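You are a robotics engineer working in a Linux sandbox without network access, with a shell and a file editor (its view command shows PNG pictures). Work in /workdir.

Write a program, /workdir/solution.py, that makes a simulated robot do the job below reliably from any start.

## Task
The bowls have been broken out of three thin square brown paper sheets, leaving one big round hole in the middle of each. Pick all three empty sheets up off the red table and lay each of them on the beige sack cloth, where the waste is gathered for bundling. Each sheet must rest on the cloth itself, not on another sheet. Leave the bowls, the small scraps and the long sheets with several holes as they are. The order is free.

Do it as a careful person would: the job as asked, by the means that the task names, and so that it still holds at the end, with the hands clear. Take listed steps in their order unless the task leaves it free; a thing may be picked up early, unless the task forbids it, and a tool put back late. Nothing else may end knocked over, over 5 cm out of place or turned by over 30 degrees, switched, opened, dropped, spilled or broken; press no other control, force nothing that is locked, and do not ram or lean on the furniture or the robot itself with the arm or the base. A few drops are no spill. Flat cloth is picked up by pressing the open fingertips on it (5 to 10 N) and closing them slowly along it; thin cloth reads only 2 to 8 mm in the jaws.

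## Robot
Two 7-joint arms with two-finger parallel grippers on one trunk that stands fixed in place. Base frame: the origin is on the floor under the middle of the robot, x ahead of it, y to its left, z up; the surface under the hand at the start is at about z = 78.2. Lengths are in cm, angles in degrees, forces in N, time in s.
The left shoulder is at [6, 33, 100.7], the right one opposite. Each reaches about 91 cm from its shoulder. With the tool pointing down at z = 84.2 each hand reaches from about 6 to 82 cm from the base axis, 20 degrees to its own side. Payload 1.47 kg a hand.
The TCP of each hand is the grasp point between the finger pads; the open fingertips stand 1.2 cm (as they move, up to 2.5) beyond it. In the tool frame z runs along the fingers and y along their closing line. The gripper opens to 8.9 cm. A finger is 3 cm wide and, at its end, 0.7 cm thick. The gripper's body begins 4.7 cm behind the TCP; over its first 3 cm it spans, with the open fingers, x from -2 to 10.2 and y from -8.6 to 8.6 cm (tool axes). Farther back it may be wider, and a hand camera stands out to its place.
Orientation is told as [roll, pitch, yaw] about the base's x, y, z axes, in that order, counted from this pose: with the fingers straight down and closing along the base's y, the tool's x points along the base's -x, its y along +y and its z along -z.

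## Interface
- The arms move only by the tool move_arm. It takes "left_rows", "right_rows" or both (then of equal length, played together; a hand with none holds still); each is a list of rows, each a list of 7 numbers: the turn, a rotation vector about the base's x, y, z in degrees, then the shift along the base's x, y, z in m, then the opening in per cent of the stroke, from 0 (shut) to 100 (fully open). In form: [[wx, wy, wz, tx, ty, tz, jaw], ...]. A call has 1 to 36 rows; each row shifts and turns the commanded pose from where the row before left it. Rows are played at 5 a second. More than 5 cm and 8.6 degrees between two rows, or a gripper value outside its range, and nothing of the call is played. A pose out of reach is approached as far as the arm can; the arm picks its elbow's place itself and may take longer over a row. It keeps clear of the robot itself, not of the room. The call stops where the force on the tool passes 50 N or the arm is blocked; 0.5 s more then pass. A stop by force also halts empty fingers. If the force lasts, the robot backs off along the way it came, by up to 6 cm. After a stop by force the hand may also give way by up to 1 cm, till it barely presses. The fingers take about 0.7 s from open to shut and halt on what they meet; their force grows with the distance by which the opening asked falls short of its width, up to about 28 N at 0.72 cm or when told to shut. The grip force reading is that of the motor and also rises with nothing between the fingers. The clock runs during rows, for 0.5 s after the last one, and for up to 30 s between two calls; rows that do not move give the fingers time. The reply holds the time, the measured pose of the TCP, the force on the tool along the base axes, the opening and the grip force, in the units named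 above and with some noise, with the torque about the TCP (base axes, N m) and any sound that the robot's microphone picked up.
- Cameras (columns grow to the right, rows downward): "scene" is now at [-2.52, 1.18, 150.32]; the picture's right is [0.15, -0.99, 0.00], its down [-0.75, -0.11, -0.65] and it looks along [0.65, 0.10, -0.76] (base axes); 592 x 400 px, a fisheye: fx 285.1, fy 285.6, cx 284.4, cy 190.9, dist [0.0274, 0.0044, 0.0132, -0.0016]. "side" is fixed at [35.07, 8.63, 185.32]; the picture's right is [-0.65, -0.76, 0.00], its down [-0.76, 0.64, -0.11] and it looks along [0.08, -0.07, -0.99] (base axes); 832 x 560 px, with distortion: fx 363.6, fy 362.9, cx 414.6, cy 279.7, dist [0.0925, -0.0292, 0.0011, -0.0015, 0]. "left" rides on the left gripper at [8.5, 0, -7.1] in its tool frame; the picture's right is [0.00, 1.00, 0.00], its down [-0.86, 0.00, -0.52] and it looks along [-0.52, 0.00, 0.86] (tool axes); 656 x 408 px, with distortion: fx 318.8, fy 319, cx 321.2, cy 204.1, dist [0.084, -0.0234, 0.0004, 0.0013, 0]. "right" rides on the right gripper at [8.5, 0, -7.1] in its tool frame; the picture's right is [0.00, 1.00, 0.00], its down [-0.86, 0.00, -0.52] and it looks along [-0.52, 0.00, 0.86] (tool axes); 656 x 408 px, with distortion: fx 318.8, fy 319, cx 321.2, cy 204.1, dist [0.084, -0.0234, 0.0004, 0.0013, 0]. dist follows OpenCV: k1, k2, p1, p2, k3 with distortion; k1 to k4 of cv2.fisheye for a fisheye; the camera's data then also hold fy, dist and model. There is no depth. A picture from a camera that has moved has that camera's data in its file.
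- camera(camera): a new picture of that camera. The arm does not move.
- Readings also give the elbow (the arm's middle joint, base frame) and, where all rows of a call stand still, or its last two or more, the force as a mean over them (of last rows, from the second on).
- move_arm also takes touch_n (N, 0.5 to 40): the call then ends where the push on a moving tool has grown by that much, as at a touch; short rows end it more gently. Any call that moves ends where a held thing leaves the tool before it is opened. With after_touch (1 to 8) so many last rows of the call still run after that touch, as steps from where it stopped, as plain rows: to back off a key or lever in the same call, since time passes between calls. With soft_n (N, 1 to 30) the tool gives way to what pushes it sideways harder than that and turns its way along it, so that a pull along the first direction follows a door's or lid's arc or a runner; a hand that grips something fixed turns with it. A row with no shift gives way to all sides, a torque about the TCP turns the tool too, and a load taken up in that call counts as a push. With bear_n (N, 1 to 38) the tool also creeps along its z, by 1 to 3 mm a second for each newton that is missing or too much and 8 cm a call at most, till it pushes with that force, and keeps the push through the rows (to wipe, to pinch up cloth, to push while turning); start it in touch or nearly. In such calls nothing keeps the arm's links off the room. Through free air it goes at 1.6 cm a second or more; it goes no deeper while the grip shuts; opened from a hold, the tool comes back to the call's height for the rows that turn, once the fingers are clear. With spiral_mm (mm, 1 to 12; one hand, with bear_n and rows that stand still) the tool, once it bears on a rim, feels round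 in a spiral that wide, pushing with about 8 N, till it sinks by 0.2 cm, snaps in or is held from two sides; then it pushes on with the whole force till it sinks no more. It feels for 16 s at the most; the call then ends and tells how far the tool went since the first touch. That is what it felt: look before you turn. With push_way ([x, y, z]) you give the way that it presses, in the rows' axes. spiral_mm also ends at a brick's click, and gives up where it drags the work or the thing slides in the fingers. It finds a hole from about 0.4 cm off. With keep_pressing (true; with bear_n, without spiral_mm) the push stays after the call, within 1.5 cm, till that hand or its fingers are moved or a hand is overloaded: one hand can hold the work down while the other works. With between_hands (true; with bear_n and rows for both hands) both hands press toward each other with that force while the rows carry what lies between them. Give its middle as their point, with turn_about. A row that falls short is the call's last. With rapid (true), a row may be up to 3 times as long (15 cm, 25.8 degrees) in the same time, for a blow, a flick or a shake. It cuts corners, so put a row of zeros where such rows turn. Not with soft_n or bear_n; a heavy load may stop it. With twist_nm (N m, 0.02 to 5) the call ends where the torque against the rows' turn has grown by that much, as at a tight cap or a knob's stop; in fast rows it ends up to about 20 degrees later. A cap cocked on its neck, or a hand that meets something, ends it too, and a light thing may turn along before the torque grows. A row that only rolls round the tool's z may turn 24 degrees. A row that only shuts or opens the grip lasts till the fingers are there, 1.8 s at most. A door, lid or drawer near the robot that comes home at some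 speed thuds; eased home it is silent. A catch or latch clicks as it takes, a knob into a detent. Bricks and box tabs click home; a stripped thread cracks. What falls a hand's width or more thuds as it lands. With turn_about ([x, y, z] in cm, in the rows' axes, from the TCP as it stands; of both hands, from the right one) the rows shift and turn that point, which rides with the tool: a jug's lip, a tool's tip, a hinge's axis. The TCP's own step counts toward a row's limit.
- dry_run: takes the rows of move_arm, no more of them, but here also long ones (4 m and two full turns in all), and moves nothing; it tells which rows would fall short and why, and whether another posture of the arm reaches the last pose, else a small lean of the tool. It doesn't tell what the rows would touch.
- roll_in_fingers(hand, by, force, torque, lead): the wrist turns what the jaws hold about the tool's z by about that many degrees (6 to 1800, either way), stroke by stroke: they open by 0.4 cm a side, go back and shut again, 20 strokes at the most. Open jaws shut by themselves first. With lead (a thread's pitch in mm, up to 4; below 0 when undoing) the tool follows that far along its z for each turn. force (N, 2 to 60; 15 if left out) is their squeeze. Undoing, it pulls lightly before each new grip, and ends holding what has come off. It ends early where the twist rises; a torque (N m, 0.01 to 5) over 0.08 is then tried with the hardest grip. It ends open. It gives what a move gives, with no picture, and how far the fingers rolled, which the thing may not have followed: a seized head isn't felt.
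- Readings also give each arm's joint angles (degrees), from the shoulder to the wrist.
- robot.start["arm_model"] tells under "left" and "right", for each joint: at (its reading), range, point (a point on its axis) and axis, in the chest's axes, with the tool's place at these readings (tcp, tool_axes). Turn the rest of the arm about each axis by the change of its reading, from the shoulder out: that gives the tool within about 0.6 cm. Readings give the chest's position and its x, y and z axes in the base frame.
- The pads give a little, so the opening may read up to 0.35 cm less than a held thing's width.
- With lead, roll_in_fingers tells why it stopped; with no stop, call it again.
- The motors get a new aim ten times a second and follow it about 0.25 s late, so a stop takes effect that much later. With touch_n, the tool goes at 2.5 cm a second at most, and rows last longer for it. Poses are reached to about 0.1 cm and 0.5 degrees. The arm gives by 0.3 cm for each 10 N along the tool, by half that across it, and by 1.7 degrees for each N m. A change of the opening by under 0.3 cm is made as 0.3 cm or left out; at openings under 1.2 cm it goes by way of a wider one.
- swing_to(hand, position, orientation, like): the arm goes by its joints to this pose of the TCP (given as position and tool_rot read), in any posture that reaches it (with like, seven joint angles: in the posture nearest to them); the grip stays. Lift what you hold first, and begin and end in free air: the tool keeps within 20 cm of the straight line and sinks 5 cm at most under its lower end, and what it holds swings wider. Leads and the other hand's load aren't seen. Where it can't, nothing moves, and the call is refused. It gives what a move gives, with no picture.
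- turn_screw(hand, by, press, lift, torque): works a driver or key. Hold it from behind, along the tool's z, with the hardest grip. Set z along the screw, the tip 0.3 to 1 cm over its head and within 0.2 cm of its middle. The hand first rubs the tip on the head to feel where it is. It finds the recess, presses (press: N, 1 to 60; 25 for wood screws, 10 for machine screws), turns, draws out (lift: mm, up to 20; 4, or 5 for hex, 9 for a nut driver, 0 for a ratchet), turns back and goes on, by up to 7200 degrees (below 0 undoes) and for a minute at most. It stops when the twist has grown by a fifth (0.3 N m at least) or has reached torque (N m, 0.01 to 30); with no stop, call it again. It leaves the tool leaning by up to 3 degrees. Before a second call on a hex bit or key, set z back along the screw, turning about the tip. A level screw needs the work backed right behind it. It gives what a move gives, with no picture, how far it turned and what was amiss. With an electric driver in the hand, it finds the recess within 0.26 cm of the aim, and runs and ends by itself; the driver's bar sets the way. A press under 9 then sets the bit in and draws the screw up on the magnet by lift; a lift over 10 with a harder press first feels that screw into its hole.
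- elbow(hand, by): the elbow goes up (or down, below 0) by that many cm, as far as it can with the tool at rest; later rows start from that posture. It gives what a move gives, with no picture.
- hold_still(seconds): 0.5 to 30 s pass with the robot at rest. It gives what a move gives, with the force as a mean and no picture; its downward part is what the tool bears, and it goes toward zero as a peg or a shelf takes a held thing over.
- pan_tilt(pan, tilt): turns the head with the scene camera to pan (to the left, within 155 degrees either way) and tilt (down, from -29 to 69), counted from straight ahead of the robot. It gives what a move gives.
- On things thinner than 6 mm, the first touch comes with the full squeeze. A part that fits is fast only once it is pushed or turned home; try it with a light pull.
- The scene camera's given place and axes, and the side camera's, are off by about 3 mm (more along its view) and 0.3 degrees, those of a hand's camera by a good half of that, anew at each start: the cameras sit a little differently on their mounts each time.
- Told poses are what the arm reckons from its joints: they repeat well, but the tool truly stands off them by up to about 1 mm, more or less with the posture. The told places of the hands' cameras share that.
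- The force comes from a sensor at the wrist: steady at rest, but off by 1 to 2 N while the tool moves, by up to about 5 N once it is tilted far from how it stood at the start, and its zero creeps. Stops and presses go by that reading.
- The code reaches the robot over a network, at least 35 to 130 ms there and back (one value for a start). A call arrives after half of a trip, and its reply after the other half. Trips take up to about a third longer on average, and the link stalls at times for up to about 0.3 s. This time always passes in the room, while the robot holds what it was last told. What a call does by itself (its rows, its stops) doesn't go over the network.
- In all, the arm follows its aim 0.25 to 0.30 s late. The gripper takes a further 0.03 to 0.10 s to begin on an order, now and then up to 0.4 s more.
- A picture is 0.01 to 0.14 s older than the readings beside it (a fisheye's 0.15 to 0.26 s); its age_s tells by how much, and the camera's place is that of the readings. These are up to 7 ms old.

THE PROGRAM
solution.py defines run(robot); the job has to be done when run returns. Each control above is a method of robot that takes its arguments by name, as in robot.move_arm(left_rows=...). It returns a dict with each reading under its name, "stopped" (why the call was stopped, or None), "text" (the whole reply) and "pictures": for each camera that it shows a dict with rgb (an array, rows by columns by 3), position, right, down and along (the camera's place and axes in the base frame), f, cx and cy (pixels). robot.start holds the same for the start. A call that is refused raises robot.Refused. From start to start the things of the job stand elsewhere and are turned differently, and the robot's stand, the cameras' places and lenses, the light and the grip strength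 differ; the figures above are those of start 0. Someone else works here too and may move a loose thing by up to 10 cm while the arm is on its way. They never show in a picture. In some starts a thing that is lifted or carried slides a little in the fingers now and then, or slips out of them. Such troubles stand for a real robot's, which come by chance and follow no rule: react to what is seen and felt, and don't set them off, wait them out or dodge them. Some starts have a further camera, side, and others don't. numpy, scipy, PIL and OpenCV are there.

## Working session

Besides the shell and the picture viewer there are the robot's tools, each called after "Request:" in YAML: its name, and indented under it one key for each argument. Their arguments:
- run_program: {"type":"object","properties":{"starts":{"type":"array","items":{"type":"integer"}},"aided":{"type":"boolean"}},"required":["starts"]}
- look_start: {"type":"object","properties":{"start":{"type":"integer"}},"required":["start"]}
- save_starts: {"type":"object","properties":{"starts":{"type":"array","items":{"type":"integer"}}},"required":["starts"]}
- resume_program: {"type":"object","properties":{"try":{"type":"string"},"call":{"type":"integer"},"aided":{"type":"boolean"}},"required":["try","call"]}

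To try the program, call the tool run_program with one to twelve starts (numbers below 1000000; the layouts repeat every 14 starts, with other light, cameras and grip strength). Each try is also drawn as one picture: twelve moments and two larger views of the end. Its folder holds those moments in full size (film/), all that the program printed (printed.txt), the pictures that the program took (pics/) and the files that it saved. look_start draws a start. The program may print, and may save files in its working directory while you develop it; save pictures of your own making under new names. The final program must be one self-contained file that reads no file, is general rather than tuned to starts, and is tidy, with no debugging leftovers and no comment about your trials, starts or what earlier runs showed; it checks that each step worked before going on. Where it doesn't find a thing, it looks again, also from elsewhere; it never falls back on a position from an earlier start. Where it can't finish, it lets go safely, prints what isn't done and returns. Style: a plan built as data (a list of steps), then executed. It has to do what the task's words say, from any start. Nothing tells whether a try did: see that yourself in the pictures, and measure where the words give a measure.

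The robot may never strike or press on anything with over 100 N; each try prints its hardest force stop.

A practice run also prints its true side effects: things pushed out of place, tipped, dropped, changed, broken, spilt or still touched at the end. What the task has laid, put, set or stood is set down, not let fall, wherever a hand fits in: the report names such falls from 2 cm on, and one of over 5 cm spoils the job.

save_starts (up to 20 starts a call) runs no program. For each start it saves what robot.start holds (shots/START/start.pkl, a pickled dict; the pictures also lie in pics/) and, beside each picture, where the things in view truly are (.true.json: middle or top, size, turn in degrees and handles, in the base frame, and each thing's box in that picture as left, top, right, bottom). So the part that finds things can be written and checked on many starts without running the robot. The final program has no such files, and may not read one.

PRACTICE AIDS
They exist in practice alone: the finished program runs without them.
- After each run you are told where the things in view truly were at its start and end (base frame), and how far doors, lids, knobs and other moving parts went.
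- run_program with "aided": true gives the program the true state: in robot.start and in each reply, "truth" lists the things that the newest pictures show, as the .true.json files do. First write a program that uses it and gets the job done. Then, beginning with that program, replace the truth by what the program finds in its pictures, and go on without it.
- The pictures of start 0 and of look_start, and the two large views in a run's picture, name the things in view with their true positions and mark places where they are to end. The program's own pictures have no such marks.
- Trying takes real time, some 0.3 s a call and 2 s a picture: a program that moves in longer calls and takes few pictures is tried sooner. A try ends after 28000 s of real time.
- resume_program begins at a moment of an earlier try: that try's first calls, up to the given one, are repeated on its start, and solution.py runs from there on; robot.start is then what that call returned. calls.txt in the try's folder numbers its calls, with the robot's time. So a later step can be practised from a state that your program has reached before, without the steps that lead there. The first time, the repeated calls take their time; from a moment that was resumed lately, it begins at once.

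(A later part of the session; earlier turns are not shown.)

```bash
cd /workdir; cut -c1-230 runs/014_start1/printed.txt | head -90
```

```text
      . 2.5 lS [17.99, 60.03, 107.94] [-0.3, -0.2, 0.2] F[0.0, 0.5, -0.1] w8.89 q[47, -89, -35, 122, -52, 133, -175]  
      . 4.5 rS [17.98, -60.01, 108.01] [0.0, -0.1, 0.1] F[0.1, 0.0, 0.0] w8.89 q[47, -88, -35, 122, -52, 133, -175]  
      TRUTH scene [((33.0, 2.6, 78.4), -79.0, 0), ((33.8, 31.7, 78.5), 104.0, 0), ((35.4, -47.0, 78.5), -60.0, 0)] [[75.7, -25.9, 79.0]]
      . 9.9 rS [56.73, -18.52, 118.19] [-0.1, -5.9, -20.5] F[0.1, 0.0, 0.4] w8.89 q[30, 12, -15, 69, -1, 96, -144]  
   9.9 survey [] ->  laid [] waiting [P(34.2,32.2,78.5 y15 t0) P(35.8,-47.2,78.5 y29 t0) P(33.5,2.6,78.5 y10 t0)] cloth P(75.7,-26.1,78.7 y-20 t0 h20.0,25.0) edge [0.0, 24.75] gaps [] margins [] dry=0
      . 12.2 rS [35.5, 2.66, 97.21] [-0.1, 0.0, 0.1] F[0.3, -0.1, -0.1] w8.89 q[64, -1, -14, 118, 0, 64, -129]  ['[33.0, 2.6, 78.4] -79.0 0']
  12.2 look_down [right [33.48, 2.63, 78.45]] ->  P(32.7,2.6,78.5 y10 t0) edge 24.75 table 78.20 dry=0
      . 15.1 r [31.62, 4.23, 81.74] [0.1, 0.0, -58.1] F[0.1, 0.4, 0.1] w0.0 q[65, 10, -9, 132, 3, 38, -68]  ['[33.0, 2.6, 78.4] -79.0 0']
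      . 16.9 r [31.65, 4.21, 80.65] [0.1, 0.0, -58.0] F[-0.2, -0.3, 0.5] w0.0 q[64, 12, -9, 132, 3, 36, -69] touch ['[33.0, 2.6, 78.4] -79.0 0']
      . 17.9 r [31.66, 4.22, 80.65] [0.1, 0.0, -58.0] F[0.0, -0.1, -0.1] w0.0 q[64, 12, -9, 132, 3, 36, -69] touch ['[33.0, 2.6, 78.4] -79.0 0']
      . 23.5 r [25.18, 14.49, 80.66] [0.1, 0.0, -58.0] F[0.9, -2.4, 4.5] w0.0 q[71, 21, -3, 118, 2, 41, -55]  ['[27.9, 10.0, 78.4] -83.0 0']
      . 25.0 r [26.27, 12.86, 84.65] [0.1, 0.0, -57.9] F[0.2, 0.1, 0.3] w0.0 q[70, 15, -4, 119, 1, 46, -57]  ['[27.9, 10.0, 78.4] -83.0 0']
      . 26.2 r [26.23, 12.79, 93.21] [0.2, 0.1, -57.9] F[0.0, 0.0, 0.2] w8.89 q[69, 8, -3, 114, 0, 58, -56]  ['[27.9, 10.0, 78.4] -83.0 0']
      . 28.3 rS [29.99, 9.97, 97.26] [0.2, 0.0, 0.0] F[0.1, -0.3, 0.1] w8.89 q[90, 5, -31, 111, 3, 64, -121]  ['[27.9, 10.0, 78.4] -83.0 0']
      TRUTH right [((27.9, 10.0, 78.4), -83.0, 0), ((33.8, 31.7, 78.5), 104.0, 0), ((35.4, -47.0, 78.5), -60.0, 0)] [[75.7, -25.9, 79.0]]
  28.3 look_down [] ->  P(27.6,9.9,78.5 y7 t0) edge 24.23 table 78.23 dry=0
  28.3 tow [right [28.05, 10.0, 78.45]] ->   dry=0
      . 29.6 r [29.97, 9.98, 97.27] [-0.2, 0.1, 0.1] F[0.3, 0.2, 0.2] w4.03 q[90, 5, -31, 111, 3, 65, -121]  ['[27.9, 10.0, 78.4] -83.0 0']
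      . 33.3 rS [30.51, 8.06, 97.22] [60.0, 0.3, -74.9] F[0.2, 0.6, 0.4] w4.03 q[73, -10, 3, 142, -84, 49, 32]  ['[27.9, 10.0, 78.4] -83.0 0']
      . 35.1 r [16.4, 8.83, 86.24] [59.9, -0.2, -85.3] F[0.1, 0.8, 0.3] w4.03 q[84, 13, 18, 134, -69, 72, 55]  ['[27.9, 10.0, 78.4] -83.0 0']
      . 36.4 r [16.47, 8.95, 81.22] [60.4, -0.3, -84.9] F[0.1, 0.3, 0.3] w4.03 q[85, 21, 17, 133, -74, 72, 62]  ['[27.9, 10.0, 78.4] -83.0 0']
      . 38.0 r [20.25, 9.2, 78.95] [59.9, 0.3, -84.9] F[-0.1, 0.6, 0.1] w4.03 q[82, 24, 14, 133, -80, 68, 64]  ['[27.9, 10.0, 78.4] -83.0 0']
      . 40.9 r [20.07, 9.31, 83.86] [74.7, -0.5, -84.8] F[0.2, 0.6, 0.3] w1.12 q[88, 25, 14, 131, -81, 84, 66]  ['[28.6, 10.1, 80.9] -83.0 17']
      . 41.9 r [20.07, 9.31, 83.86] [74.7, -0.5, -84.8] F[0.4, 0.6, 0.2] w0.13 q[88, 25, 14, 131, -81, 84, 66]  ['[28.8, 10.1, 81.6] -82.0 15']
      . 42.9 r [22.06, 9.19, 86.87] [75.1, -0.6, -85.3] F[0.3, 0.3, 0.1] w0.13 q[86, 20, 14, 133, -82, 83, 62]  ['[30.8, 9.9, 84.7] -83.0 15']
  42.9 take [] ->  H(8.2,0.0,2) az 5 w 0.13 dry=2
      . 45.1 r [37.69, -2.62, 86.84] [75.1, -0.1, -99.7] F[0.3, 0.4, 0.2] w0.13 q[71, 13, 2, 144, -91, 74, 65]  ['[46.3, -4.1, 84.7] -97.0 15']
      REFUSED swing_to was refused: it found no way there; nothing moved
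      . 49.4 l [43.49, 18.6, 108.63] [-1.1, -9.6, -83.7] F[-0.2, 0.0, 0.3] w8.89 q[167, -104, -16, 106, -83, 155, -175]  
      . 50.9 l [43.5, 18.6, 108.63] [-1.1, -9.6, -83.7] F[-0.3, -0.1, 0.4] w8.89 q[167, -104, -16, 106, -83, 155, -175]  
Looking again: the left hand did not get there: out of reach
      . 51.9 r [38.46, -2.71, 88.27] [69.9, -0.9, -99.7] F[0.0, 0.2, 0.2] w0.13 q[68, 7, 2, 144, -89, 68, 58]  ['[46.8, -4.2, 85.3] -97.0 20']
      . 53.5 r [38.47, -2.72, 85.14] [69.9, -0.4, -99.2] F[0.6, 0.4, 0.1] w0.13 q[68, 12, 2, 144, -92, 68, 64]  ['[46.9, -4.1, 82.2] -97.0 20']
      . 54.5 r [38.47, -2.75, 85.14] [69.9, -0.5, -99.2] F[0.6, 0.3, 0.3] w1.2 q[68, 12, 2, 144, -92, 68, 64]  ['[46.8, -4.1, 81.5] -97.0 21']
      . 56.5 r [38.26, -2.61, 82.75] [54.1, -0.2, -99.9] F[0.3, 0.3, 0.1] w2.68 q[62, 9, 0, 143, -86, 51, 54]  ['[46.5, -4.1, 79.8] -97.0 9']
      . 58.3 r [38.24, -2.67, 81.46] [54.1, -0.2, -99.8] F[0.4, 0.3, 0.8] w2.68 q[62, 11, 0, 142, -88, 50, 57] touch ['[46.7, -4.1, 79.1] -96.0 4']
      . 60.9 r [33.29, -1.85, 82.9] [54.2, -0.3, -99.8] F[0.3, 0.0, 0.2] w2.68 q[66, 7, 5, 145, -79, 55, 56]  ['[46.6, -4.1, 78.4] -96.0 0']
      . 62.3 r [30.35, -1.4, 94.89] [54.1, -0.2, -99.8] F[0.5, 0.4, -0.1] w2.68 q[68, -13, 9, 145, -62, 63, 35]  
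  62.3 lay [] ->   dry=2
      . 65.4 lS [17.98, 60.0, 107.97] [0.1, 0.1, -0.2] F[-0.2, 0.2, 0.5] w8.89 q[47, -88, -35, 122, -52, 133, -176]  
      . 66.8 r [30.36, -1.4, 94.89] [54.1, -0.2, -99.8] F[0.3, 0.4, 0.0] w8.89 q[68, -13, 9, 145, -62, 64, 35]  
      . 71.7 rS [17.97, -59.99, 107.95] [-0.1, 0.0, 0.1] F[0.0, 0.1, 0.0] w8.89 q[47, -89, -35, 122, -52, 133, -175]  
      TRUTH scene [((33.8, 31.7, 78.5), 104.0, 0), ((35.4, -47.0, 78.5), -60.0, 0), ((46.6, -4.1, 78.4), -96.0, 0)] [[75.7, -25.9, 79.0]]
      . 75.5 rS [56.64, -18.63, 118.23] [0.0, -6.1, -20.3] F[0.1, 0.2, 0.0] w8.89 q[30, 11, -15, 69, -1, 95, -144]  
  75.5 survey [] ->  laid [] waiting [P(34.1,32.2,78.5 y15 t0) P(35.8,-47.2,78.5 y29 t0) P(47.2,-4.1,78.5 y-7 t0)] cloth P(75.5,-26.1,78.7 y-19 t0 h20.0,24.9) edge [0.0, 24.23] gaps [] margins [] dry=2
      . 79.5 rS [18.05, -59.95, 108.0] [0.1, -0.2, 0.0] F[-0.1, -0.2, -0.2] w8.89 q[47, -89, -35, 122, -52, 133, -175]  
      . 81.4 lS [36.16, 32.13, 97.23] [0.2, 0.0, 0.0] F[-0.3, 0.1, 0.5] w8.89 q[61, -53, -46, 144, -36, 81, -144]  ['[33.8, 31.7, 78.5] 104.0 0']
  81.4 look_down [left [34.13, 32.15, 78.48]] ->  P(33.7,31.7,78.5 y16 t0) edge 24.23 table 78.23 dry=2
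      . 84.5 l [32.98, 29.87, 81.83] [0.1, 0.1, 68.6] F[-0.2, 0.0, 0.5] w0.0 q[46, -31, -46, 166, -34, 42, -81]  ['[33.8, 31.7, 78.5] 104.0 0']
      . 86.3 l [32.94, 29.86, 80.66] [0.0, 0.1, 68.5] F[-0.2, 0.3, 0.4] w0.0 q[47, -28, -48, 166, -34, 38, -81] touch ['[33.8, 31.7, 78.5] 104.0 0']
      . 95.1 l [25.59, 11.13, 80.64] [0.0, 0.0, 68.5] F[0.1, 2.8, 4.4] w0.0 q[72, -17, -26, 164, -14, 33, -53]  ['[27.7, 16.0, 78.5] 102.0 0']
      . 96.5 l [26.36, 12.96, 84.64] [-0.1, 0.1, 68.5] F[0.0, 0.2, 0.3] w0.0 q[69, -28, -27, 163, -18, 44, -54]  ['[27.7, 16.0, 78.5] 102.0 0']
      . 97.7 l [26.36, 12.93, 93.25] [-0.2, 0.2, 68.5] F[0.2, 0.2, 0.4] w8.89 q[68, -38, -22, 154, -15, 63, -54]  ['[27.7, 16.0, 78.5] 102.0 0']
      . 99.8 lS [29.55, 16.04, 97.23] [-0.2, 0.1, -0.2] F[0.0, 0.0, 0.4] w8.89 q[80, -46, -36, 147, -26, 75, -120]  ['[27.7, 16.0, 78.5] 102.0 0']
      TRUTH left [((27.7, 16.0, 78.5), 102.0, 0), ((35.4, -47.0, 78.5), -60.0, 0), ((46.6, -4.1, 78.4), -96.0, 0)] [[75.7, -25.9, 79.0]]
  99.8 look_down [] ->  P(27.6,16.0,78.5 y13 t0) edge 24.40 table 78.23 dry=2
  99.8 tow [left [27.53, 16.0, 78.48]] ->   dry=2
      . 102.0 lS [17.95, 60.0, 108.0] [0.1, 0.0, 0.0] F[0.1, 0.1, 0.3] w8.89 q[47, -88, -35, 122, -52, 133, -176]  
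      . 103.2 r [18.02, -60.02, 108.02] [0.0, -0.2, 0.0] F[0.1, -0.1, -0.1] w4.0 q[47, -89, -35, 122, -52, 133, -175]  
      . 108.2 rS [30.58, 8.02, 97.23] [60.2, 0.0, -75.2] F[0.6, 0.1, 0.1] w4.0 q[67, -10, 8, 142, -83, 48, 32]  ['[27.7, 16.0, 78.5] 102.0 0']
      . 109.8 r [16.78, 13.02, 86.26] [60.1, 0.0, -74.9] F[0.3, 0.3, 0.0] w4.0 q[83, 14, 16, 133, -79, 66, 52]  ['[27.7, 16.0, 78.5] 102.0 0']
      . 111.1 r [16.84, 13.13, 81.18] [60.1, 0.1, -74.9] F[0.2, 0.3, 0.0] w4.0 q[84, 22, 16, 132, -84, 66, 60]  ['[27.7, 16.0, 78.5] 102.0 0']
      . 112.7 r [20.63, 14.11, 79.07] [59.5, 0.1, -74.9] F[0.1, 0.3, 0.1] w4.0 q[80, 26, 13, 130, -90, 62, 61]  ['[27.7, 16.0, 78.5] 102.0 0']
      . 115.6 r [20.32, 14.03, 83.8] [75.1, 0.3, -75.0] F[0.0, 0.3, 0.0] w1.12 q[87, 26, 13, 130, -92, 79, 65]  ['[28.3, 16.2, 81.0] 102.0 17']
      . 116.8 r [20.32, 14.02, 83.8] [75.1, 0.3, -75.0] F[0.0, 0.2, 0.0] w0.13 q[87, 26, 13, 130, -92, 79, 65]  ['[28.5, 16.2, 81.7] 102.0 15']
      . 117.8 r [22.3, 13.89, 86.85] [75.1, 0.3, -75.1] F[0.2, 0.2, 0.0] w0.13 q[85, 21, 12, 132, -93, 76, 62]  ['[30.4, 16.1, 84.8] 102.0 15']
 117.8 take [] ->  H(8.2,0.0,-2) az 15 w 0.13 dry=3
      . 120.4 r [37.88, -2.67, 86.83] [75.1, 0.4, -100.1] F[0.1, 0.0, -0.1] w0.13 q[70, 13, 2, 144, -91, 74, 66]  ['[46.2, -4.1, 84.7] 77.0 15']
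      REFUSED swing_to was refused: it found no way there; nothing moved
      . 123.9 l [43.62, 18.58, 108.64] [-1.2, -9.8, -83.8] F[0.1, 0.5, 0.3] w8.89 q[168, -104, -15, 106, -84, 156, -176]  
      . 124.7 l [43.6, 18.57, 108.61] [-1.2, -9.7, -83.7] F[0.1, 0.2, 0.2] w8.89 q[168, -104, -15, 106, -84, 156, -175]  
Looking again: the left hand did not get there: out of reach
      . 125.7 r [38.64, -2.83, 88.38] [70.0, 0.8, -100.1] F[0.6, 0.7, 0.0] w0.13 q[68, 7, 1, 144, -90, 68, 60]  ['[46.7, -4.2, 85.6] 77.0 20']
      . 127.3 r [38.63, -2.75, 85.05] [70.1, 0.4, -100.1] F[0.4, 0.5, 0.0] w0.13 q[68, 13, 2, 143, -92, 68, 65]  ['[46.8, -4.2, 82.2] 77.0 20']
      . 128.3 r [38.63, -2.77, 85.05] [70.1, 0.3, -100.1] F[0.4, 0.4, 0.0] w1.2 q[68, 13, 2, 143, -92, 68, 65]  ['[47.8, -4.2, 81.4] 77.0 19']
      . 130.3 r [38.47, -2.69, 82.73] [53.8, 0.3, -100.3] F[0.4, 0.1, 0.2] w2.68 q[62, 9, 0, 143, -86, 50, 55]  ['[47.5, -4.2, 79.7] 77.0 8']
      . 132.0 r [38.46, -2.73, 81.57] [53.8, 0.3, -100.3] F[0.2, 0.3, 1.0] w2.68 q[62, 11, 0, 142, -88, 50, 57] touch ['[48.0, -4.2, 79.1] 78.0 3']
      . 134.6 r [33.48, -1.89, 83.03] [53.8, 0.3, -100.2] F[0.6, 0.4, 0.0] w2.68 q[66, 7, 5, 145, -79, 55, 56]  ['[48.0, -4.3, 78.7] 79.0 1']
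      . 136.0 r [30.58, -1.34, 95.03] [53.7, 0.3, -100.2] F[0.5, 0.0, -0.1] w2.68 q[68, -13, 9, 145, -62, 63, 35]  ['[45.8, -4.0, 78.4] -94.0 0']
 136.0 lay [] ->   dry=3
      . 139.2 lS [17.97, 60.01, 108.03] [0.2, 0.0, -0.2] F[0.1, 0.1, 0.3] w8.89 q[47, -88, -35, 122, -52, 133, -176]  
      . 140.8 r [30.6, -1.3, 95.03] [53.8, 0.3, -100.2] F[0.2, 0.1, 0.1] w8.89 q[68, -13, 9, 145, -62, 63, 35]  ['[45.8, -4.0, 78.4] -94.0 0']
      . 145.7 rS [18.03, -59.99, 108.0] [-0.2, -0.1, -0.1] F[-0.1, 0.0, 0.0] w8.89 q[47, -88, -35, 122, -52, 133, -175]  
      TRUTH scene [((35.4, -47.0, 78.5), -60.0, 0), ((45.8, -4.0, 78.4), -94.0, 0), ((48.0, -4.3, 78.7), 79.0, 1)] [[75.7, -25.9, 79.0]]
      . 156.6 rS [56.66, -18.53, 118.19] [-0.1, -6.1, -20.8] F[-0.1, -0.1, 0.2] w8.89 q[31, 11, -16, 69, -1, 95, -144]  
 156.6 survey [] ->  laid [] waiting [P(35.8,-47.2,78.5 y29 t0) P(47.6,-4.0,78.5 y-8 t0)] cloth P(75.6,-26.1,78.7 y-20 t0 h20.0,25.0) edge [0.0, 24.4] gaps [] margins [] dry=3
      . 158.4 rS [49.58, -4.02, 97.25] [0.0, 0.0, -0.2] F[0.0, 0.1, -0.4] w8.89 q[39, 10, -6, 104, 1, 66, -147]  ['[48.0, -4.3, 78.7] 79.0 1']
 158.4 look_down [right [47.62, -4.05, 78.48]] ->  P(47.6,-4.1,78.5 y-10 t0) edge 24.40 table 78.23 dry=3
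      . 160.7 r [46.07, -2.89, 81.84] [-0.2, 0.1, -38.6] F[0.1, 0.1, 0.2] w0.0 q[46, 18, -10, 120, 4, 42, -108]  ['[48.0, -4.3, 78.7] 79.0 1']
      . 162.4 r [46.12, -2.82, 80.66] [-0.2, 0.0, -38.5] F[0.0, -0.1, 0.5] w0.0 q[46, 20, -9, 120, 5, 40, -108] touch ['[48.0, -4.3, 78.7] 79.0 1']
```

```bash
cd /workdir; cut -c1-230 runs/014_start1/printed.txt | sed -n '90,135p'
```

```text
      . 162.4 r [46.12, -2.82, 80.66] [-0.2, 0.0, -38.5] F[0.0, -0.1, 0.5] w0.0 q[46, 20, -9, 120, 5, 40, -108] touch ['[48.0, -4.3, 78.7] 79.0 1']
      . 174.8 r [23.43, 15.31, 80.67] [0.3, 0.1, -39.0] F[1.2, -0.5, 3.1] w0.0 q[71, 21, -1, 118, 0, 40, -71]  ['[27.8, 12.5, 78.7] 80.0 0']
      . 176.2 r [25.06, 14.07, 84.62] [0.3, 0.2, -39.0] F[0.2, 0.1, 0.2] w0.0 q[68, 16, -1, 118, 0, 46, -73]  ['[27.8, 12.5, 78.7] 80.0 0']
      . 177.4 r [25.11, 14.02, 93.2] [0.3, 0.1, -39.0] F[0.3, 0.1, -0.1] w8.89 q[68, 9, 0, 112, 0, 59, -73]  ['[27.8, 12.5, 78.7] 80.0 0']
      . 179.1 rS [29.58, 12.01, 97.27] [0.1, 0.1, 0.0] F[-0.1, 0.0, -0.3] w8.89 q[93, 8, -33, 108, 5, 66, -121]  ['[27.8, 12.5, 78.7] 80.0 0']
      TRUTH right [((27.2, 11.6, 78.4), -95.0, 0), ((27.8, 12.5, 78.7), 80.0, 0), ((35.4, -47.0, 78.5), -60.0, 0)] [[75.7, -25.9, 79.0]]
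 179.1 look_down [] ->  P(27.3,12.2,78.5 y-9 t0) edge 24.28 table 78.23 dry=3
 179.1 tow [right [27.7, 12.0, 78.48]] ->   dry=3
      . 180.4 r [29.59, 12.02, 97.26] [0.1, 0.1, -0.1] F[-0.1, 0.0, -0.1] w4.03 q[93, 8, -32, 108, 5, 66, -121]  ['[27.8, 12.5, 78.7] 80.0 0']
      . 184.2 rS [30.3, 8.01, 97.22] [60.2, 0.0, -74.9] F[0.1, 0.3, 0.2] w4.03 q[72, -10, 4, 142, -83, 49, 32]  ['[27.8, 12.5, 78.7] 80.0 0']
      . 185.8 r [15.89, 12.11, 86.25] [59.8, -0.1, -90.4] F[0.5, 0.0, 0.4] w4.03 q[85, 20, 18, 123, -66, 78, 54]  ['[27.8, 12.5, 78.7] 80.0 0']
      . 187.1 r [15.97, 12.27, 81.2] [59.7, -0.1, -89.8] F[0.2, 0.4, 0.2] w4.03 q[86, 28, 17, 122, -70, 76, 60]  ['[27.8, 12.5, 78.7] 80.0 0']
      . 188.7 r [19.74, 12.12, 78.9] [60.2, 0.2, -89.8] F[0.2, 0.2, 0.1] w4.03 q[83, 30, 14, 123, -75, 72, 62]  ['[27.8, 12.5, 78.7] 80.0 0']
      . 191.6 r [19.73, 12.04, 83.88] [75.2, 2.4, -90.6] F[0.1, 0.2, -0.3] w1.12 q[90, 31, 13, 121, -77, 88, 66]  ['[28.7, 12.4, 81.1] 80.0 17']
      . 192.6 r [19.73, 12.04, 83.88] [75.2, 2.5, -90.6] F[0.1, 0.4, -0.3] w0.31 q[90, 31, 13, 121, -77, 88, 66]  ['[28.8, 12.4, 81.7] 80.0 15']
      . 193.6 r [21.52, 12.03, 86.91] [75.2, 2.4, -90.1] F[0.4, 0.3, 0.2] w0.31 q[88, 26, 13, 124, -78, 86, 62]  ['[30.6, 12.4, 84.7] 80.0 16']
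 193.6 take [] ->  H(8.3,0.0,-9) az 1 w 0.31 dry=4
      . 196.0 r [37.61, -2.68, 86.9] [75.4, 2.2, -100.4] F[0.1, 0.1, 0.0] w0.31 q[72, 13, 2, 144, -90, 74, 68]  ['[46.7, -4.0, 84.7] 70.0 15']
      REFUSED swing_to was refused: it found no way there; nothing moved
      . 199.6 l [43.45, 18.56, 108.59] [-1.1, -9.7, -83.4] F[-0.1, 0.3, 0.2] w8.89 q[167, -104, -16, 107, -82, 154, -175]  
      . 200.4 l [43.48, 18.55, 108.57] [-1.1, -9.7, -83.4] F[0.2, 0.3, 0.4] w8.89 q[167, -104, -16, 107, -83, 154, -175]  
Looking again: the left hand did not get there: out of reach
      . 201.4 r [38.3, -2.98, 88.32] [70.3, 3.1, -100.6] F[0.1, 0.3, -0.1] w0.31 q[69, 6, 1, 145, -90, 68, 63]  ['[47.1, -4.2, 85.4] 70.0 20']
      . 203.0 r [38.37, -2.86, 85.05] [69.9, 3.1, -100.6] F[-0.1, 0.3, 0.2] w0.31 q[69, 12, 1, 144, -92, 67, 68]  ['[47.2, -4.0, 82.1] 70.0 21']
      . 204.0 r [38.37, -2.86, 85.06] [69.9, 3.1, -100.6] F[0.2, 0.4, 0.0] w1.25 q[69, 12, 1, 144, -92, 67, 68]  ['[47.1, -4.0, 81.6] 70.0 21']
      . 206.5 r [38.22, -2.77, 82.7] [54.1, 1.6, -100.6] F[0.5, 0.2, 0.2] w2.76 q[63, 9, -1, 144, -87, 50, 57]  ['[47.0, -3.9, 80.1] 71.0 10']
      . 208.3 r [38.2, -2.76, 81.47] [54.1, 1.6, -100.6] F[0.0, 0.4, 0.5] w2.76 q[63, 11, -1, 143, -88, 50, 59] touch ['[47.1, -4.0, 79.5] 71.0 6']
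      . 210.9 r [33.24, -1.92, 83.01] [54.2, 1.7, -100.5] F[0.1, 0.1, 0.0] w2.76 q[67, 6, 4, 146, -80, 55, 58]  ['[47.0, -4.2, 78.7] 73.0 0']
      . 212.4 r [30.37, -1.41, 94.87] [54.1, 1.4, -100.3] F[0.1, 0.1, 0.0] w2.76 q[69, -13, 8, 146, -62, 63, 37]  ['[45.9, -4.9, 78.4] -102.0 0']
 212.4 lay [] ->   dry=4
      . 215.5 lS [18.01, 59.93, 108.01] [0.0, 0.2, 0.2] F[0.3, -0.2, 0.3] w8.89 q[47, -88, -35, 122, -52, 133, -175]  
      . 217.0 r [30.33, -1.39, 94.9] [54.1, 1.4, -100.3] F[0.3, 0.2, 0.0] w8.89 q[69, -13, 8, 146, -62, 63, 37]  ['[45.9, -4.9, 78.4] -102.0 0']
      . 221.9 rS [17.97, -59.98, 108.03] [-0.1, -0.1, 0.1] F[0.0, 0.2, 0.0] w8.89 q[47, -88, -35, 122, -52, 133, -175]  
      TRUTH scene [((35.4, -47.0, 78.5), -60.0, 0), ((45.9, -4.9, 78.4), -102.0, 0), ((47.0, -4.2, 78.7), 73.0, 0)] [[75.7, -25.9, 79.0]]
      . 235.0 rS [56.68, -18.43, 118.24] [0.0, -6.3, -20.8] F[-0.1, -0.1, 0.0] w8.89 q[61, 17, -56, 69, 11, 96, -151]  
 235.0 survey [] ->  laid [] waiting [P(35.8,-47.2,78.5 y29 t0) P(47.3,-4.5,78.5 y-15 t0)] cloth P(75.4,-26.1,78.7 y-19 t0 h19.9,24.9) edge [0.0, 24.28] gaps [] margins [] dry=4
      . 237.1 rS [49.28, -4.49, 97.19] [0.1, 0.1, -0.2] F[-0.1, 0.2, -0.1] w8.89 q[43, 9, -11, 105, 2, 66, -148]  ['[47.0, -4.2, 78.7] 73.0 0']
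 237.1 look_down [right [47.26, -4.54, 78.48]] ->  P(46.2,-4.4,78.5 y-16 t0) edge 24.28 table 78.23 dry=4
      . 239.4 r [44.69, -3.06, 81.9] [-0.4, -0.1, -41.1] F[0.0, 0.0, 0.0] w0.0 q[47, 16, -10, 123, 4, 41, -104]  ['[47.0, -4.2, 78.7] 73.0 0']
      . 241.2 r [44.71, -3.07, 80.66] [-0.4, -0.1, -41.1] F[-0.3, -0.3, 0.6] w0.0 q[47, 18, -9, 123, 4, 40, -104] touch ['[47.0, -4.2, 78.7] 73.0 0']
      . 253.3 r [23.53, 15.47, 80.65] [0.3, -0.3, -41.6] F[1.2, -1.6, 3.6] w0.0 q[70, 21, 0, 118, -1, 41, -68]  ['[28.2, 13.2, 79.2] 72.0 7']
      . 254.7 r [25.03, 14.1, 84.61] [0.4, -0.2, -41.6] F[-0.2, 0.0, 0.2] w0.0 q[68, 16, 0, 118, 0, 46, -70]  ['[28.3, 13.2, 78.7] 72.0 0']
      . 255.9 r [25.03, 14.15, 93.24] [0.5, -0.2, -41.7] F[-0.3, 0.1, -0.1] w8.84 q[67, 9, 1, 112, 0, 59, -70]  ['[28.3, 13.2, 78.7] 72.0 0']
      . 257.6 rS [29.51, 11.97, 97.29] [0.2, -0.1, 0.0] F[0.1, 0.1, 0.3] w8.84 q[94, 8, -33, 108, 5, 65, -121]  ['[28.3, 13.2, 78.7] 72.0 0']
      TRUTH right [((27.9, 11.9, 78.4), -104.0, 0), ((28.3, 13.2, 78.7), 72.0, 0), ((35.4, -47.0, 78.5), -60.0, 0)] [[75.7, -25.9, 79.0]]
 257.6 look_down [] ->  P(27.8,12.9,78.5 y-18 t0) edge 24.28 table 78.23 dry=4
```

```bash
cd /workdir; cat dev/kin.py; cat dev/tv.py; cat dev/stats.py | head -40; grep -v '^      \. ' runs/014_start0/printed.txt | cut -c1-260
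```

```text
import pickle,numpy as np
from scipy.spatial.transform import Rotation as Ro
from scipy.optimize import least_squares
exec(open('/workdir/dev/p1_head.py').read()); exec(open('/workdir/dev/p2_vision.py').read());exec(open('/workdir/dev/p3_arms.py').read())
S=pickle.load(open('/workdir/shots/0/start.pkl','rb'))
M={k:np.array(v,float) for k,v in S['arm_model']['right'].items()}
C=np.array(S['chest position'])
def fk(q):
    R=np.eye(3); t=np.zeros(3); pts=[];ax=[]
    for i in range(7):
        pts.append(R@M['point'][i]+t+C); ax.append(R@M['axis'][i])
        a=M['axis'][i]/np.linalg.norm(M['axis'][i])
        Ri=Ro.from_rotvec(a*np.radians(q[i]-M['at'][i])).as_matrix()
        t=R@(M['point'][i]-Ri@M['point'][i])+t; R=R@Ri
    return R@M['tcp']+t+C, R@M['tool_axes'].T, np.array(pts), np.array(ax)
def err(q,p,A):
    t,R,pts,ax=fk(q)
    e=np.r_[p-t,30*Ro.from_matrix(A@R.T).as_rotvec()]
    J=np.vstack([np.cross(ax,t-pts).T,30*ax.T])*np.pi/180
    return e,J
def ik(p,A,q,n=60,pull=None):
    q=np.array(q,float)
    for _ in range(n):
        e,J=err(q,p,A)
        if np.abs(e).max()<0.01: return q
        d=J.T@np.linalg.solve(J@J.T+1e-4*np.eye(6),e)
        q+=d*min(1,15/np.abs(d).max())
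    return None
def family(p,A,q0,step=6):
    q0=ik(p,A,q0)
    if q0 is None: return []
    out=[q0]
    for sg in(1,-1):
        q=q0.copy(); prev=None
        for _ in range(90):
            n=np.linalg.svd(err(q,p,A)[1])[2][-1]
            if prev is None: n=n*np.sign(n[0])*sg
            elif n@prev<0: n=-n
            prev=n; q=ik(p,A,q+step*n,10)
            if q is None or margin(q)<0: break
            out=out+[q] if sg>0 else [q]+out
    return out
def margin(q): return np.minimum(q-M['range'][:,0],M['range'][:,1]-q).min()
if __name__=='__main__':
    np.set_printoptions(precision=0,suppress=True,linewidth=200)
    print(fk([127,28,-41,137,-70,45,61])[0],fk([127,28,-41,137,-70,45,61])[2])
    for p,az in (((20.5,10,79),15),((20.5,2,79),0),((21.5,12,79),40)):
        print(p,az)
        for q in family(np.array(p),lying(az,30),[127,28,-41,137,-70,45,61])[::4]:
            pts=fk(q)[2]; print('  ',q,'elbow',pts[3],'wrist',pts[4],'m',round(margin(q)))
import time,sys
exec(open('p1_head.py').read()+open('p2_vision.py').read())
from cam import start
from stats import truth
for i in range(34):
    s=start(i); T=truth(i); t0=time.time()
    S=[t for t in T if 'pressed' in t['name']]; C=[t for t in T if 'sack' in t['name']][0]
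    line=f'{i:2d}'
    for c in ('scene','right'):
        v=View(s['pictures'][c])
        sh=find_sheets(v,Patch(np.array([65,0,78.45]),np.eye(3),(50,75)))
        line+=f' {c[0]}:'
        for q in sh:
            f=fit_sheet(v,q)
            if f is None: line+=f' [nofit {q.centre[:2]}]'; continue
            t=min(S,key=lambda t:apart(t['centre'],f.centre)); e=f.centre-t['centre']
            line+=f' ({e[0]:.1f},{e[1]:.1f},{wrap(f.yaw-t["yaw"],90):.0f})'
        e=find_edge(v,78.2,-50,50)
        line+=' E'+('-' if e is None else f'{e[0]:.3f},{e[1]:.1f}')
        cl=find_cloth(v,78.7,[])
        line+=' C'+('-' if cl is None else f'{(cl.centre-C["centre"])[:2].round(1)} {cl.yaw:.0f} {np.round(cl.half,1)}')
    print(line,f'{time.time()-t0:.1f}s')
from cam import *
import glob
def truth(i):
    out={}
    for f in glob.glob(f'/workdir/shots/{i}/pics/*.true.json'):
        for t in json.load(open(f))['things']:
            out[(t['name'],tuple(t['centre']))]=t
    return list(out.values())
def samp(p,pts):
    U,V=project(p,pts); H,W=p['rgb'].shape[:2]
    ok=(U>1)&(U<W-2)&(V>1)&(V<H-2)
    return p['rgb'][np.round(V[ok]).astype(int),np.round(U[ok]).astype(int)].astype(float)
if __name__=='__main__':
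  for i in range(34):
    s=start(i); T=truth(i); line=f'{i:2d} '
    for c in ('scene','right'):
        p=s['pictures'][c]; A={'sheet':[],'table':[],'cloth':[]}
        a=np.linspace(0,6.28,60)
        for t in T:
            ring=lambda r,z: np.array(t['centre'])*[1,1,0]+np.stack([r*np.cos(a),r*np.sin(a),0*a+z],1)
            if 'pressed' in t['name']: A['sheet'].append(samp(p,ring(7.8,78.4))); A['table'].append(samp(p,ring(4,78.2)))
            if 'sack' in t['name']: A['cloth'].append(samp(p,ring(12,79)))
        for k,v in A.items():
            v=np.vstack(v)
            if len(v)<5: line+=f' {k[0]}: -'; continue
            m=np.median(v,0); S=m.sum()
            line+=f' {k[0]}:{m[0]:3.0f},{m[1]:3.0f},{m[2]:3.0f} y{(m[1]-m[2])/S:5.2f} r{(m[0]-m[1])/S:5.2f}'
        line+=' |'
    print(line)
      TRUTH scene [((36.5, 29.0, 78.5), -10.0, 0), ((37.7, 7.7, 78.4), -177.0, 0), ((40.8, -17.6, 78.5), 107.0, 0)] [[80.7, -20.9, 79.0]]
  10.0 survey [] ->  laid [] waiting [P(36.2,29.4,78.5 y-10 t0) P(40.6,-17.5,78.5 y16 t0) P(37.3,7.9,78.5 y4 t0)] cloth P(80.9,-20.8,78.7 y-20 t0 h20.0,25.0) edge [-0.0, 29.13] gaps [] margins [] dry=0
  12.0 look_down [right [37.3, 7.93, 78.45]] ->  P(37.6,8.0,78.5 y2 t0) edge 29.11 table 78.20 dry=0
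      TRUTH right [((32.2, 6.0, 78.4), -175.0, 0), ((36.5, 29.0, 78.5), -10.0, 0), ((40.8, -17.6, 78.5), 107.0, 0)] [[80.7, -20.9, 79.0]]
  26.4 look_down [] ->  P(32.3,6.2,78.5 y4 t0) edge 29.40 table 78.24 dry=0
  26.4 tow [right [32.42, 6.0, 78.45]] ->   dry=0
  41.3 take [] ->  H(8.2,0.0,-1) az 5 w 0.14 dry=1
      TRUTH left [((36.5, 29.0, 78.5), -10.0, 0), ((40.8, -17.6, 78.5), 107.0, 0), ((51.3, -4.3, 84.8), 170.0, 15)] [[80.7, -20.9, 79.0]]
  49.8 inspect [] ->  H(8.9,0.1,-1)P(51.3,-4.1,84.7 y-11 t15) dry=1
  71.1 lay [P(86.6,-35.7,78.7 y-20 t0)] ->   dry=1
      TRUTH scene [((36.5, 29.0, 78.5), -10.0, 0), ((40.8, -17.6, 78.5), 107.0, 0), ((86.4, -35.8, 79.8), 164.0, 4)] [[80.5, -20.8, 78.9]]
  80.1 survey [] ->  laid [P(86.1,-35.3,80.0 y-17 t0)] waiting [P(36.2,29.4,78.5 y-10 t0) P(40.6,-17.5,78.5 y16 t0)] cloth P(80.7,-20.8,78.7 y-21 t0 h20.3,25.2) edge [-0.0, 29.42] gaps [] margins [0.7] dry=1
  85.9 look_down [left [36.15, 29.36, 78.49]] ->  P(36.5,29.1,78.5 y-11 t0) edge 29.40 table 78.24 dry=1
      TRUTH left [((34.5, 21.3, 78.5), -9.0, 0), ((40.8, -17.6, 78.5), 107.0, 0), ((86.4, -35.8, 79.8), 164.0, 4)] [[80.5, -20.8, 78.9]]
 101.7 look_down [] ->  P(34.5,21.4,78.5 y-10 t0) edge 29.46 table 78.24 dry=1
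 101.7 tow [left [32.69, 12.0, 78.49]] ->   dry=1
      TRUTH left [((32.6, 19.8, 78.5), -8.0, 0), ((40.8, -17.6, 78.5), 107.0, 0), ((86.4, -35.8, 79.8), 164.0, 4)] [[80.5, -20.8, 78.9]]
 113.1 look_down [] ->  P(32.7,19.9,78.5 y-9 t0) edge 29.41 table 78.24 dry=1
 113.1 tow [] ->   dry=1
 130.9 take [] ->  H(8.5,0.0,-14) az 5 w 0.14 dry=3
      TRUTH left [((40.8, -17.6, 78.5), 107.0, 0), ((50.7, -4.8, 84.9), -27.0, 15), ((86.4, -35.8, 79.8), 164.0, 4)] [[80.5, -20.8, 78.9]]
 139.5 inspect [] ->  H(8.7,-0.5,-17)P(50.8,-4.6,84.7 y-27 t15) dry=3
 161.5 lay [P(66.0,-28.1,78.7 y-21 t0)] ->   dry=3
      TRUTH scene [((40.8, -17.6, 78.5), 107.0, 0), ((65.5, -28.3, 80.5), -17.0, 3), ((86.4, -35.8, 79.8), 164.0, 4)] [[80.5, -20.9, 78.8]]
 171.3 survey [] ->  laid [P(65.6,-28.0,80.0 y-18 t0) P(85.9,-35.2,80.0 y-17 t0)] waiting [P(40.6,-17.5,78.5 y16 t0)] cloth P(80.3,-20.6,78.7 y-21 t0 h20.2,25.0) edge [-0.0, 29.43] gaps [3.4] margins [-0.4, 0.0] dry=3
 173.9 look_down [right [40.59, -17.5, 78.49]] ->  P(40.8,-17.5,78.5 y16 t0) edge 29.41 table 78.24 dry=3
      TRUTH right [((32.6, 12.1, 78.5), 103.0, 0), ((65.5, -28.3, 80.5), -17.0, 3), ((86.4, -35.8, 79.8), 164.0, 4)] [[80.5, -20.9, 78.8]]
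 199.1 look_down [] ->  P(32.6,12.3,78.5 y13 t0) edge 29.43 table 78.24 dry=3
 199.1 tow [right [32.7, 12.0, 78.49]] ->   dry=3
 213.9 take [] ->  H(8.2,0.0,-2) az 15 w 0.14 dry=4
      TRUTH left [((51.2, -4.3, 84.8), 78.0, 15), ((65.5, -28.3, 80.5), -17.0, 3), ((86.4, -35.8, 79.8), 164.0, 4)] [[80.5, -20.9, 78.8]]
 221.8 inspect [] ->  H(8.8,-0.2,-3)P(51.2,-4.3,84.6 y-13 t15) dry=4
 242.0 lay [P(74.8,-5.5,78.7 y-21 t0)] ->   dry=4
      TRUTH scene [((65.3, -28.5, 80.4), -17.0, 4), ((74.3, -5.1, 80.0), 70.0, 3), ((86.4, -35.8, 79.8), 164.0, 4)] [[80.5, -20.9, 78.8]]
 251.3 survey [] ->  laid [P(65.5,-28.2,80.0 y-17 t0) P(74.1,-4.9,80.0 y-20 t0) P(86.0,-35.2,80.0 y-16 t0)] waiting [] cloth P(80.5,-20.5,78.7 y-22 t0 h20.3,25.0) edge [-0.0, 29.46] gaps [6.3, 3.5, 7.0] margins [-0.5, -0.7, -0.1] dry=4
All three sheets lie on the cloth, side by side.
                                                                                                                                                                                                                                                                    
All three sheets lie on the cloth, side by side.
```

```bash
cd /workdir; cut -c1-230 runs/014_start1/printed.txt | sed -n '136,185p'
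```

```text
 257.6 tow [right [27.58, 12.0, 78.48]] ->   dry=4
      . 259.0 r [29.48, 11.96, 97.26] [0.2, -0.1, 0.0] F[-0.6, 0.1, 0.1] w4.03 q[94, 8, -33, 108, 5, 65, -121]  ['[28.3, 13.2, 78.7] 72.0 0']
      . 262.7 rS [30.78, 7.99, 97.23] [60.1, -0.1, -74.9] F[0.1, 0.1, 0.0] w4.03 q[73, -10, 2, 142, -84, 49, 32]  ['[28.3, 13.2, 78.7] 72.0 0']
      . 264.4 r [16.05, 12.86, 86.21] [59.9, 0.2, -90.2] F[-0.1, 0.4, -0.4] w4.03 q[86, 21, 16, 122, -66, 77, 54]  ['[28.3, 13.2, 78.7] 72.0 0']
      . 265.6 r [16.16, 12.85, 81.3] [59.9, -0.3, -89.8] F[0.2, 0.1, 0.0] w4.03 q[87, 28, 15, 121, -70, 76, 59]  ['[28.3, 13.2, 78.7] 72.0 0']
      . 267.2 r [20.02, 12.84, 78.93] [59.9, 0.1, -89.8] F[-0.4, 0.0, 0.2] w4.03 q[84, 30, 13, 122, -75, 71, 61]  ['[28.3, 13.2, 78.7] 72.0 0']
      . 269.8 r [19.85, 12.67, 83.89] [75.7, 4.6, -90.7] F[-0.1, 0.2, 0.0] w1.2 q[91, 32, 11, 120, -77, 87, 68]  ['[29.2, 12.9, 81.1] 73.0 17']
      . 270.8 r [19.88, 12.66, 83.88] [75.7, 4.6, -90.7] F[0.0, 0.3, -0.1] w0.36 q[91, 32, 11, 120, -77, 87, 68]  ['[29.4, 12.8, 81.9] 73.0 14']
      . 271.8 r [21.65, 12.68, 86.87] [75.6, 4.5, -90.7] F[-0.1, 0.3, 0.0] w0.36 q[89, 27, 11, 122, -78, 86, 64]  ['[31.1, 12.8, 84.9] 73.0 14']
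 271.8 take [] ->  H(8.7,0.0,-18) az 0 w 0.36 dry=5
      . 274.1 r [37.28, -2.89, 86.85] [75.9, 4.6, -100.6] F[0.0, 0.3, -0.1] w0.36 q[74, 13, 0, 144, -90, 75, 71]  ['[46.7, -4.4, 84.9] 63.0 14']
      REFUSED swing_to was refused: it found no way there; nothing moved
      . 277.8 l [43.54, 18.19, 108.63] [-1.1, -9.8, -84.0] F[0.1, 0.0, 0.2] w8.89 q[169, -104, -15, 106, -84, 156, -176]  
      . 278.6 l [43.55, 18.26, 108.61] [-1.1, -9.8, -83.9] F[0.2, 0.0, -0.1] w8.89 q[168, -104, -15, 106, -84, 156, -175]  
Looking again: the left hand did not get there: out of reach
      . 279.6 r [37.94, -3.18, 88.37] [70.8, 5.9, -101.0] F[0.3, 0.0, -0.1] w0.36 q[71, 6, -1, 146, -90, 68, 67]  ['[47.1, -4.6, 85.6] 63.0 19']
      . 281.2 r [37.91, -3.2, 85.12] [70.9, 5.9, -101.0] F[0.1, 0.4, 0.0] w0.36 q[71, 12, 0, 145, -92, 68, 72]  ['[47.1, -4.6, 82.4] 63.0 19']
      . 282.2 r [37.9, -3.21, 85.12] [70.9, 5.9, -101.0] F[0.1, 0.2, -0.1] w1.25 q[71, 12, 0, 145, -92, 68, 72]  ['[47.2, -4.7, 81.6] 63.0 21']
      . 284.2 r [37.88, -2.92, 82.72] [54.4, 2.8, -100.0] F[0.3, 0.4, 0.2] w2.68 q[65, 8, -3, 145, -88, 50, 59]  ['[47.0, -4.6, 80.0] 64.0 9']
      . 286.1 r [37.87, -2.91, 81.45] [54.4, 2.8, -100.0] F[0.1, 0.0, 1.2] w2.65 q[64, 10, -3, 144, -90, 49, 62] touch ['[47.2, -4.6, 79.4] 64.0 5']
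      . 288.7 r [32.95, -2.12, 82.91] [54.4, 2.8, -99.9] F[0.0, 0.3, -0.1] w2.68 q[69, 6, 2, 147, -81, 54, 60]  ['[47.1, -4.9, 78.7] 66.0 0']
      . 290.1 r [29.96, -1.53, 94.87] [54.4, 2.8, -99.9] F[0.2, 0.2, 0.0] w2.68 q[71, -14, 7, 147, -63, 63, 38]  
 290.1 lay [] ->   dry=5
      . 293.3 lS [17.99, 59.98, 108.0] [0.0, 0.1, -0.1] F[0.0, 0.2, 0.0] w8.89 q[47, -88, -35, 122, -52, 133, -175]  
      . 294.7 r [29.93, -1.54, 94.88] [54.4, 2.8, -100.0] F[0.5, 0.2, -0.1] w8.89 q[71, -14, 7, 147, -63, 63, 38]  
      . 299.6 rS [18.02, -60.01, 108.0] [0.1, -0.1, 0.0] F[0.0, 0.0, -0.2] w8.84 q[47, -88, -35, 122, -52, 133, -175]  
      TRUTH scene [((35.4, -47.0, 78.5), -60.0, 0), ((46.1, -5.9, 78.4), -109.0, 0), ((47.1, -4.9, 78.7), 66.0, 0)] [[75.7, -25.9, 79.0]]
      . 313.3 rS [56.64, -18.5, 118.18] [-0.2, -6.3, -20.7] F[0.2, 0.3, -0.3] w8.89 q[30, 11, -15, 69, -1, 95, -144]  
 313.3 survey [] ->  laid [] waiting [P(47.2,-5.3,78.5 y-22 t0) P(35.8,-47.2,78.5 y29 t0)] cloth P(75.5,-26.2,78.7 y-19 t0 h19.9,25.0) edge [0.0, 24.27] gaps [] margins [] dry=5
      . 316.0 rS [49.23, -5.38, 97.27] [0.2, 0.0, 0.1] F[-0.1, 0.0, -0.1] w8.89 q[37, 8, -5, 106, 1, 66, -148]  ['[47.1, -4.9, 78.7] 66.0 0']
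 316.0 look_down [right [47.17, -5.32, 78.48]] ->  P(46.2,-5.2,78.5 y-23 t0) edge 24.28 table 78.23 dry=5
      . 318.5 r [44.66, -3.8, 81.77] [-0.2, 0.3, -42.9] F[-0.1, 0.1, -0.1] w0.0 q[46, 16, -10, 124, 4, 41, -103]  ['[47.1, -4.9, 78.7] 66.0 0']
      . 320.3 r [44.78, -3.82, 80.65] [-0.2, 0.2, -42.8] F[0.2, 0.3, 0.2] w0.0 q[46, 17, -9, 124, 5, 39, -104] touch ['[47.1, -4.9, 78.7] 66.0 0']
      . 332.5 r [23.58, 15.57, 80.66] [0.2, -0.3, -42.7] F[-0.1, -1.6, 3.7] w0.0 q[70, 22, 0, 117, 0, 41, -67]  ['[28.3, 13.0, 78.7] 68.0 0']
      . 333.9 r [25.07, 14.21, 84.63] [0.1, -0.2, -42.6] F[-0.1, 0.2, 0.1] w0.0 q[68, 16, 0, 118, 0, 46, -69]  ['[28.3, 13.0, 78.7] 68.0 0']
      . 335.1 r [25.09, 14.22, 93.2] [0.2, -0.2, -42.6] F[-0.1, -0.1, -0.2] w8.89 q[67, 9, 1, 112, 0, 59, -69]  ['[28.3, 13.0, 78.7] 68.0 0']
      . 336.9 rS [29.44, 11.94, 97.24] [0.0, -0.1, 0.3] F[-0.2, 0.3, -0.2] w8.89 q[92, 8, -32, 108, 4, 65, -121]  ['[28.3, 13.0, 78.7] 68.0 0']
      TRUTH right [((27.6, 12.2, 78.4), -107.0, 0), ((28.3, 13.0, 78.7), 68.0, 0), ((35.4, -47.0, 78.5), -60.0, 0)] [[75.7, -25.9, 79.0]]
 336.9 look_down [] ->  P(27.7,12.8,78.5 y-21 t0) edge 24.26 table 78.23 dry=5
 336.9 tow [right [27.58, 12.0, 78.48]] ->   dry=5
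      . 338.2 r [29.47, 11.94, 97.25] [0.0, -0.1, 0.2] F[0.0, 0.2, -0.1] w4.0 q[92, 8, -32, 108, 4, 65, -121]  ['[28.3, 13.0, 78.7] 68.0 0']
      . 342.1 rS [30.74, 8.0, 97.29] [60.0, 0.0, -74.8] F[0.2, 0.4, 0.4] w4.0 q[71, -10, 4, 142, -84, 48, 32]  ['[28.3, 13.0, 78.7] 68.0 0']
      . 343.8 r [15.79, 12.78, 86.14] [60.0, -0.2, -90.2] F[0.0, 0.4, -0.2] w4.0 q[85, 22, 18, 122, -66, 78, 54]  ['[28.3, 13.0, 78.7] 68.0 0']
      . 345.2 r [15.83, 12.8, 81.24] [60.0, 0.0, -90.1] F[0.3, 0.1, 0.1] w4.0 q[86, 28, 17, 121, -70, 77, 59]  ['[28.3, 13.0, 78.7] 68.0 0']
      . 346.8 r [19.77, 12.82, 78.99] [60.0, -0.1, -90.1] F[0.1, 0.0, 0.0] w4.0 q[83, 31, 14, 121, -74, 72, 61]  ['[28.3, 13.0, 78.7] 68.0 0']
      . 349.4 r [19.48, 12.48, 83.84] [75.9, 5.5, -90.6] F[0.2, 0.2, 0.0] w1.17 q[90, 32, 13, 120, -78, 88, 69]  ['[29.1, 12.7, 81.1] 69.0 17']
      . 350.4 r [19.48, 12.48, 83.84] [75.9, 5.5, -90.6] F[0.1, 0.3, -0.1] w0.36 q[90, 32, 13, 120, -78, 88, 69]  ['[29.3, 12.7, 81.8] 69.0 14']
      . 351.5 r [21.39, 12.62, 86.92] [75.9, 5.5, -90.6] F[-0.1, 0.5, 0.0] w0.36 q[88, 27, 12, 122, -79, 87, 66]  ['[31.2, 12.8, 84.9] 69.0 14']
 351.5 take [] ->  H(8.9,0.0,-21) az 1 w 0.36 dry=6
      . 353.9 r [37.0, -2.77, 86.95] [76.0, 5.5, -100.4] F[0.0, 0.2, -0.3] w0.36 q[72, 12, 2, 145, -91, 75, 72]  ['[46.7, -4.3, 84.9] 59.0 14']
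```

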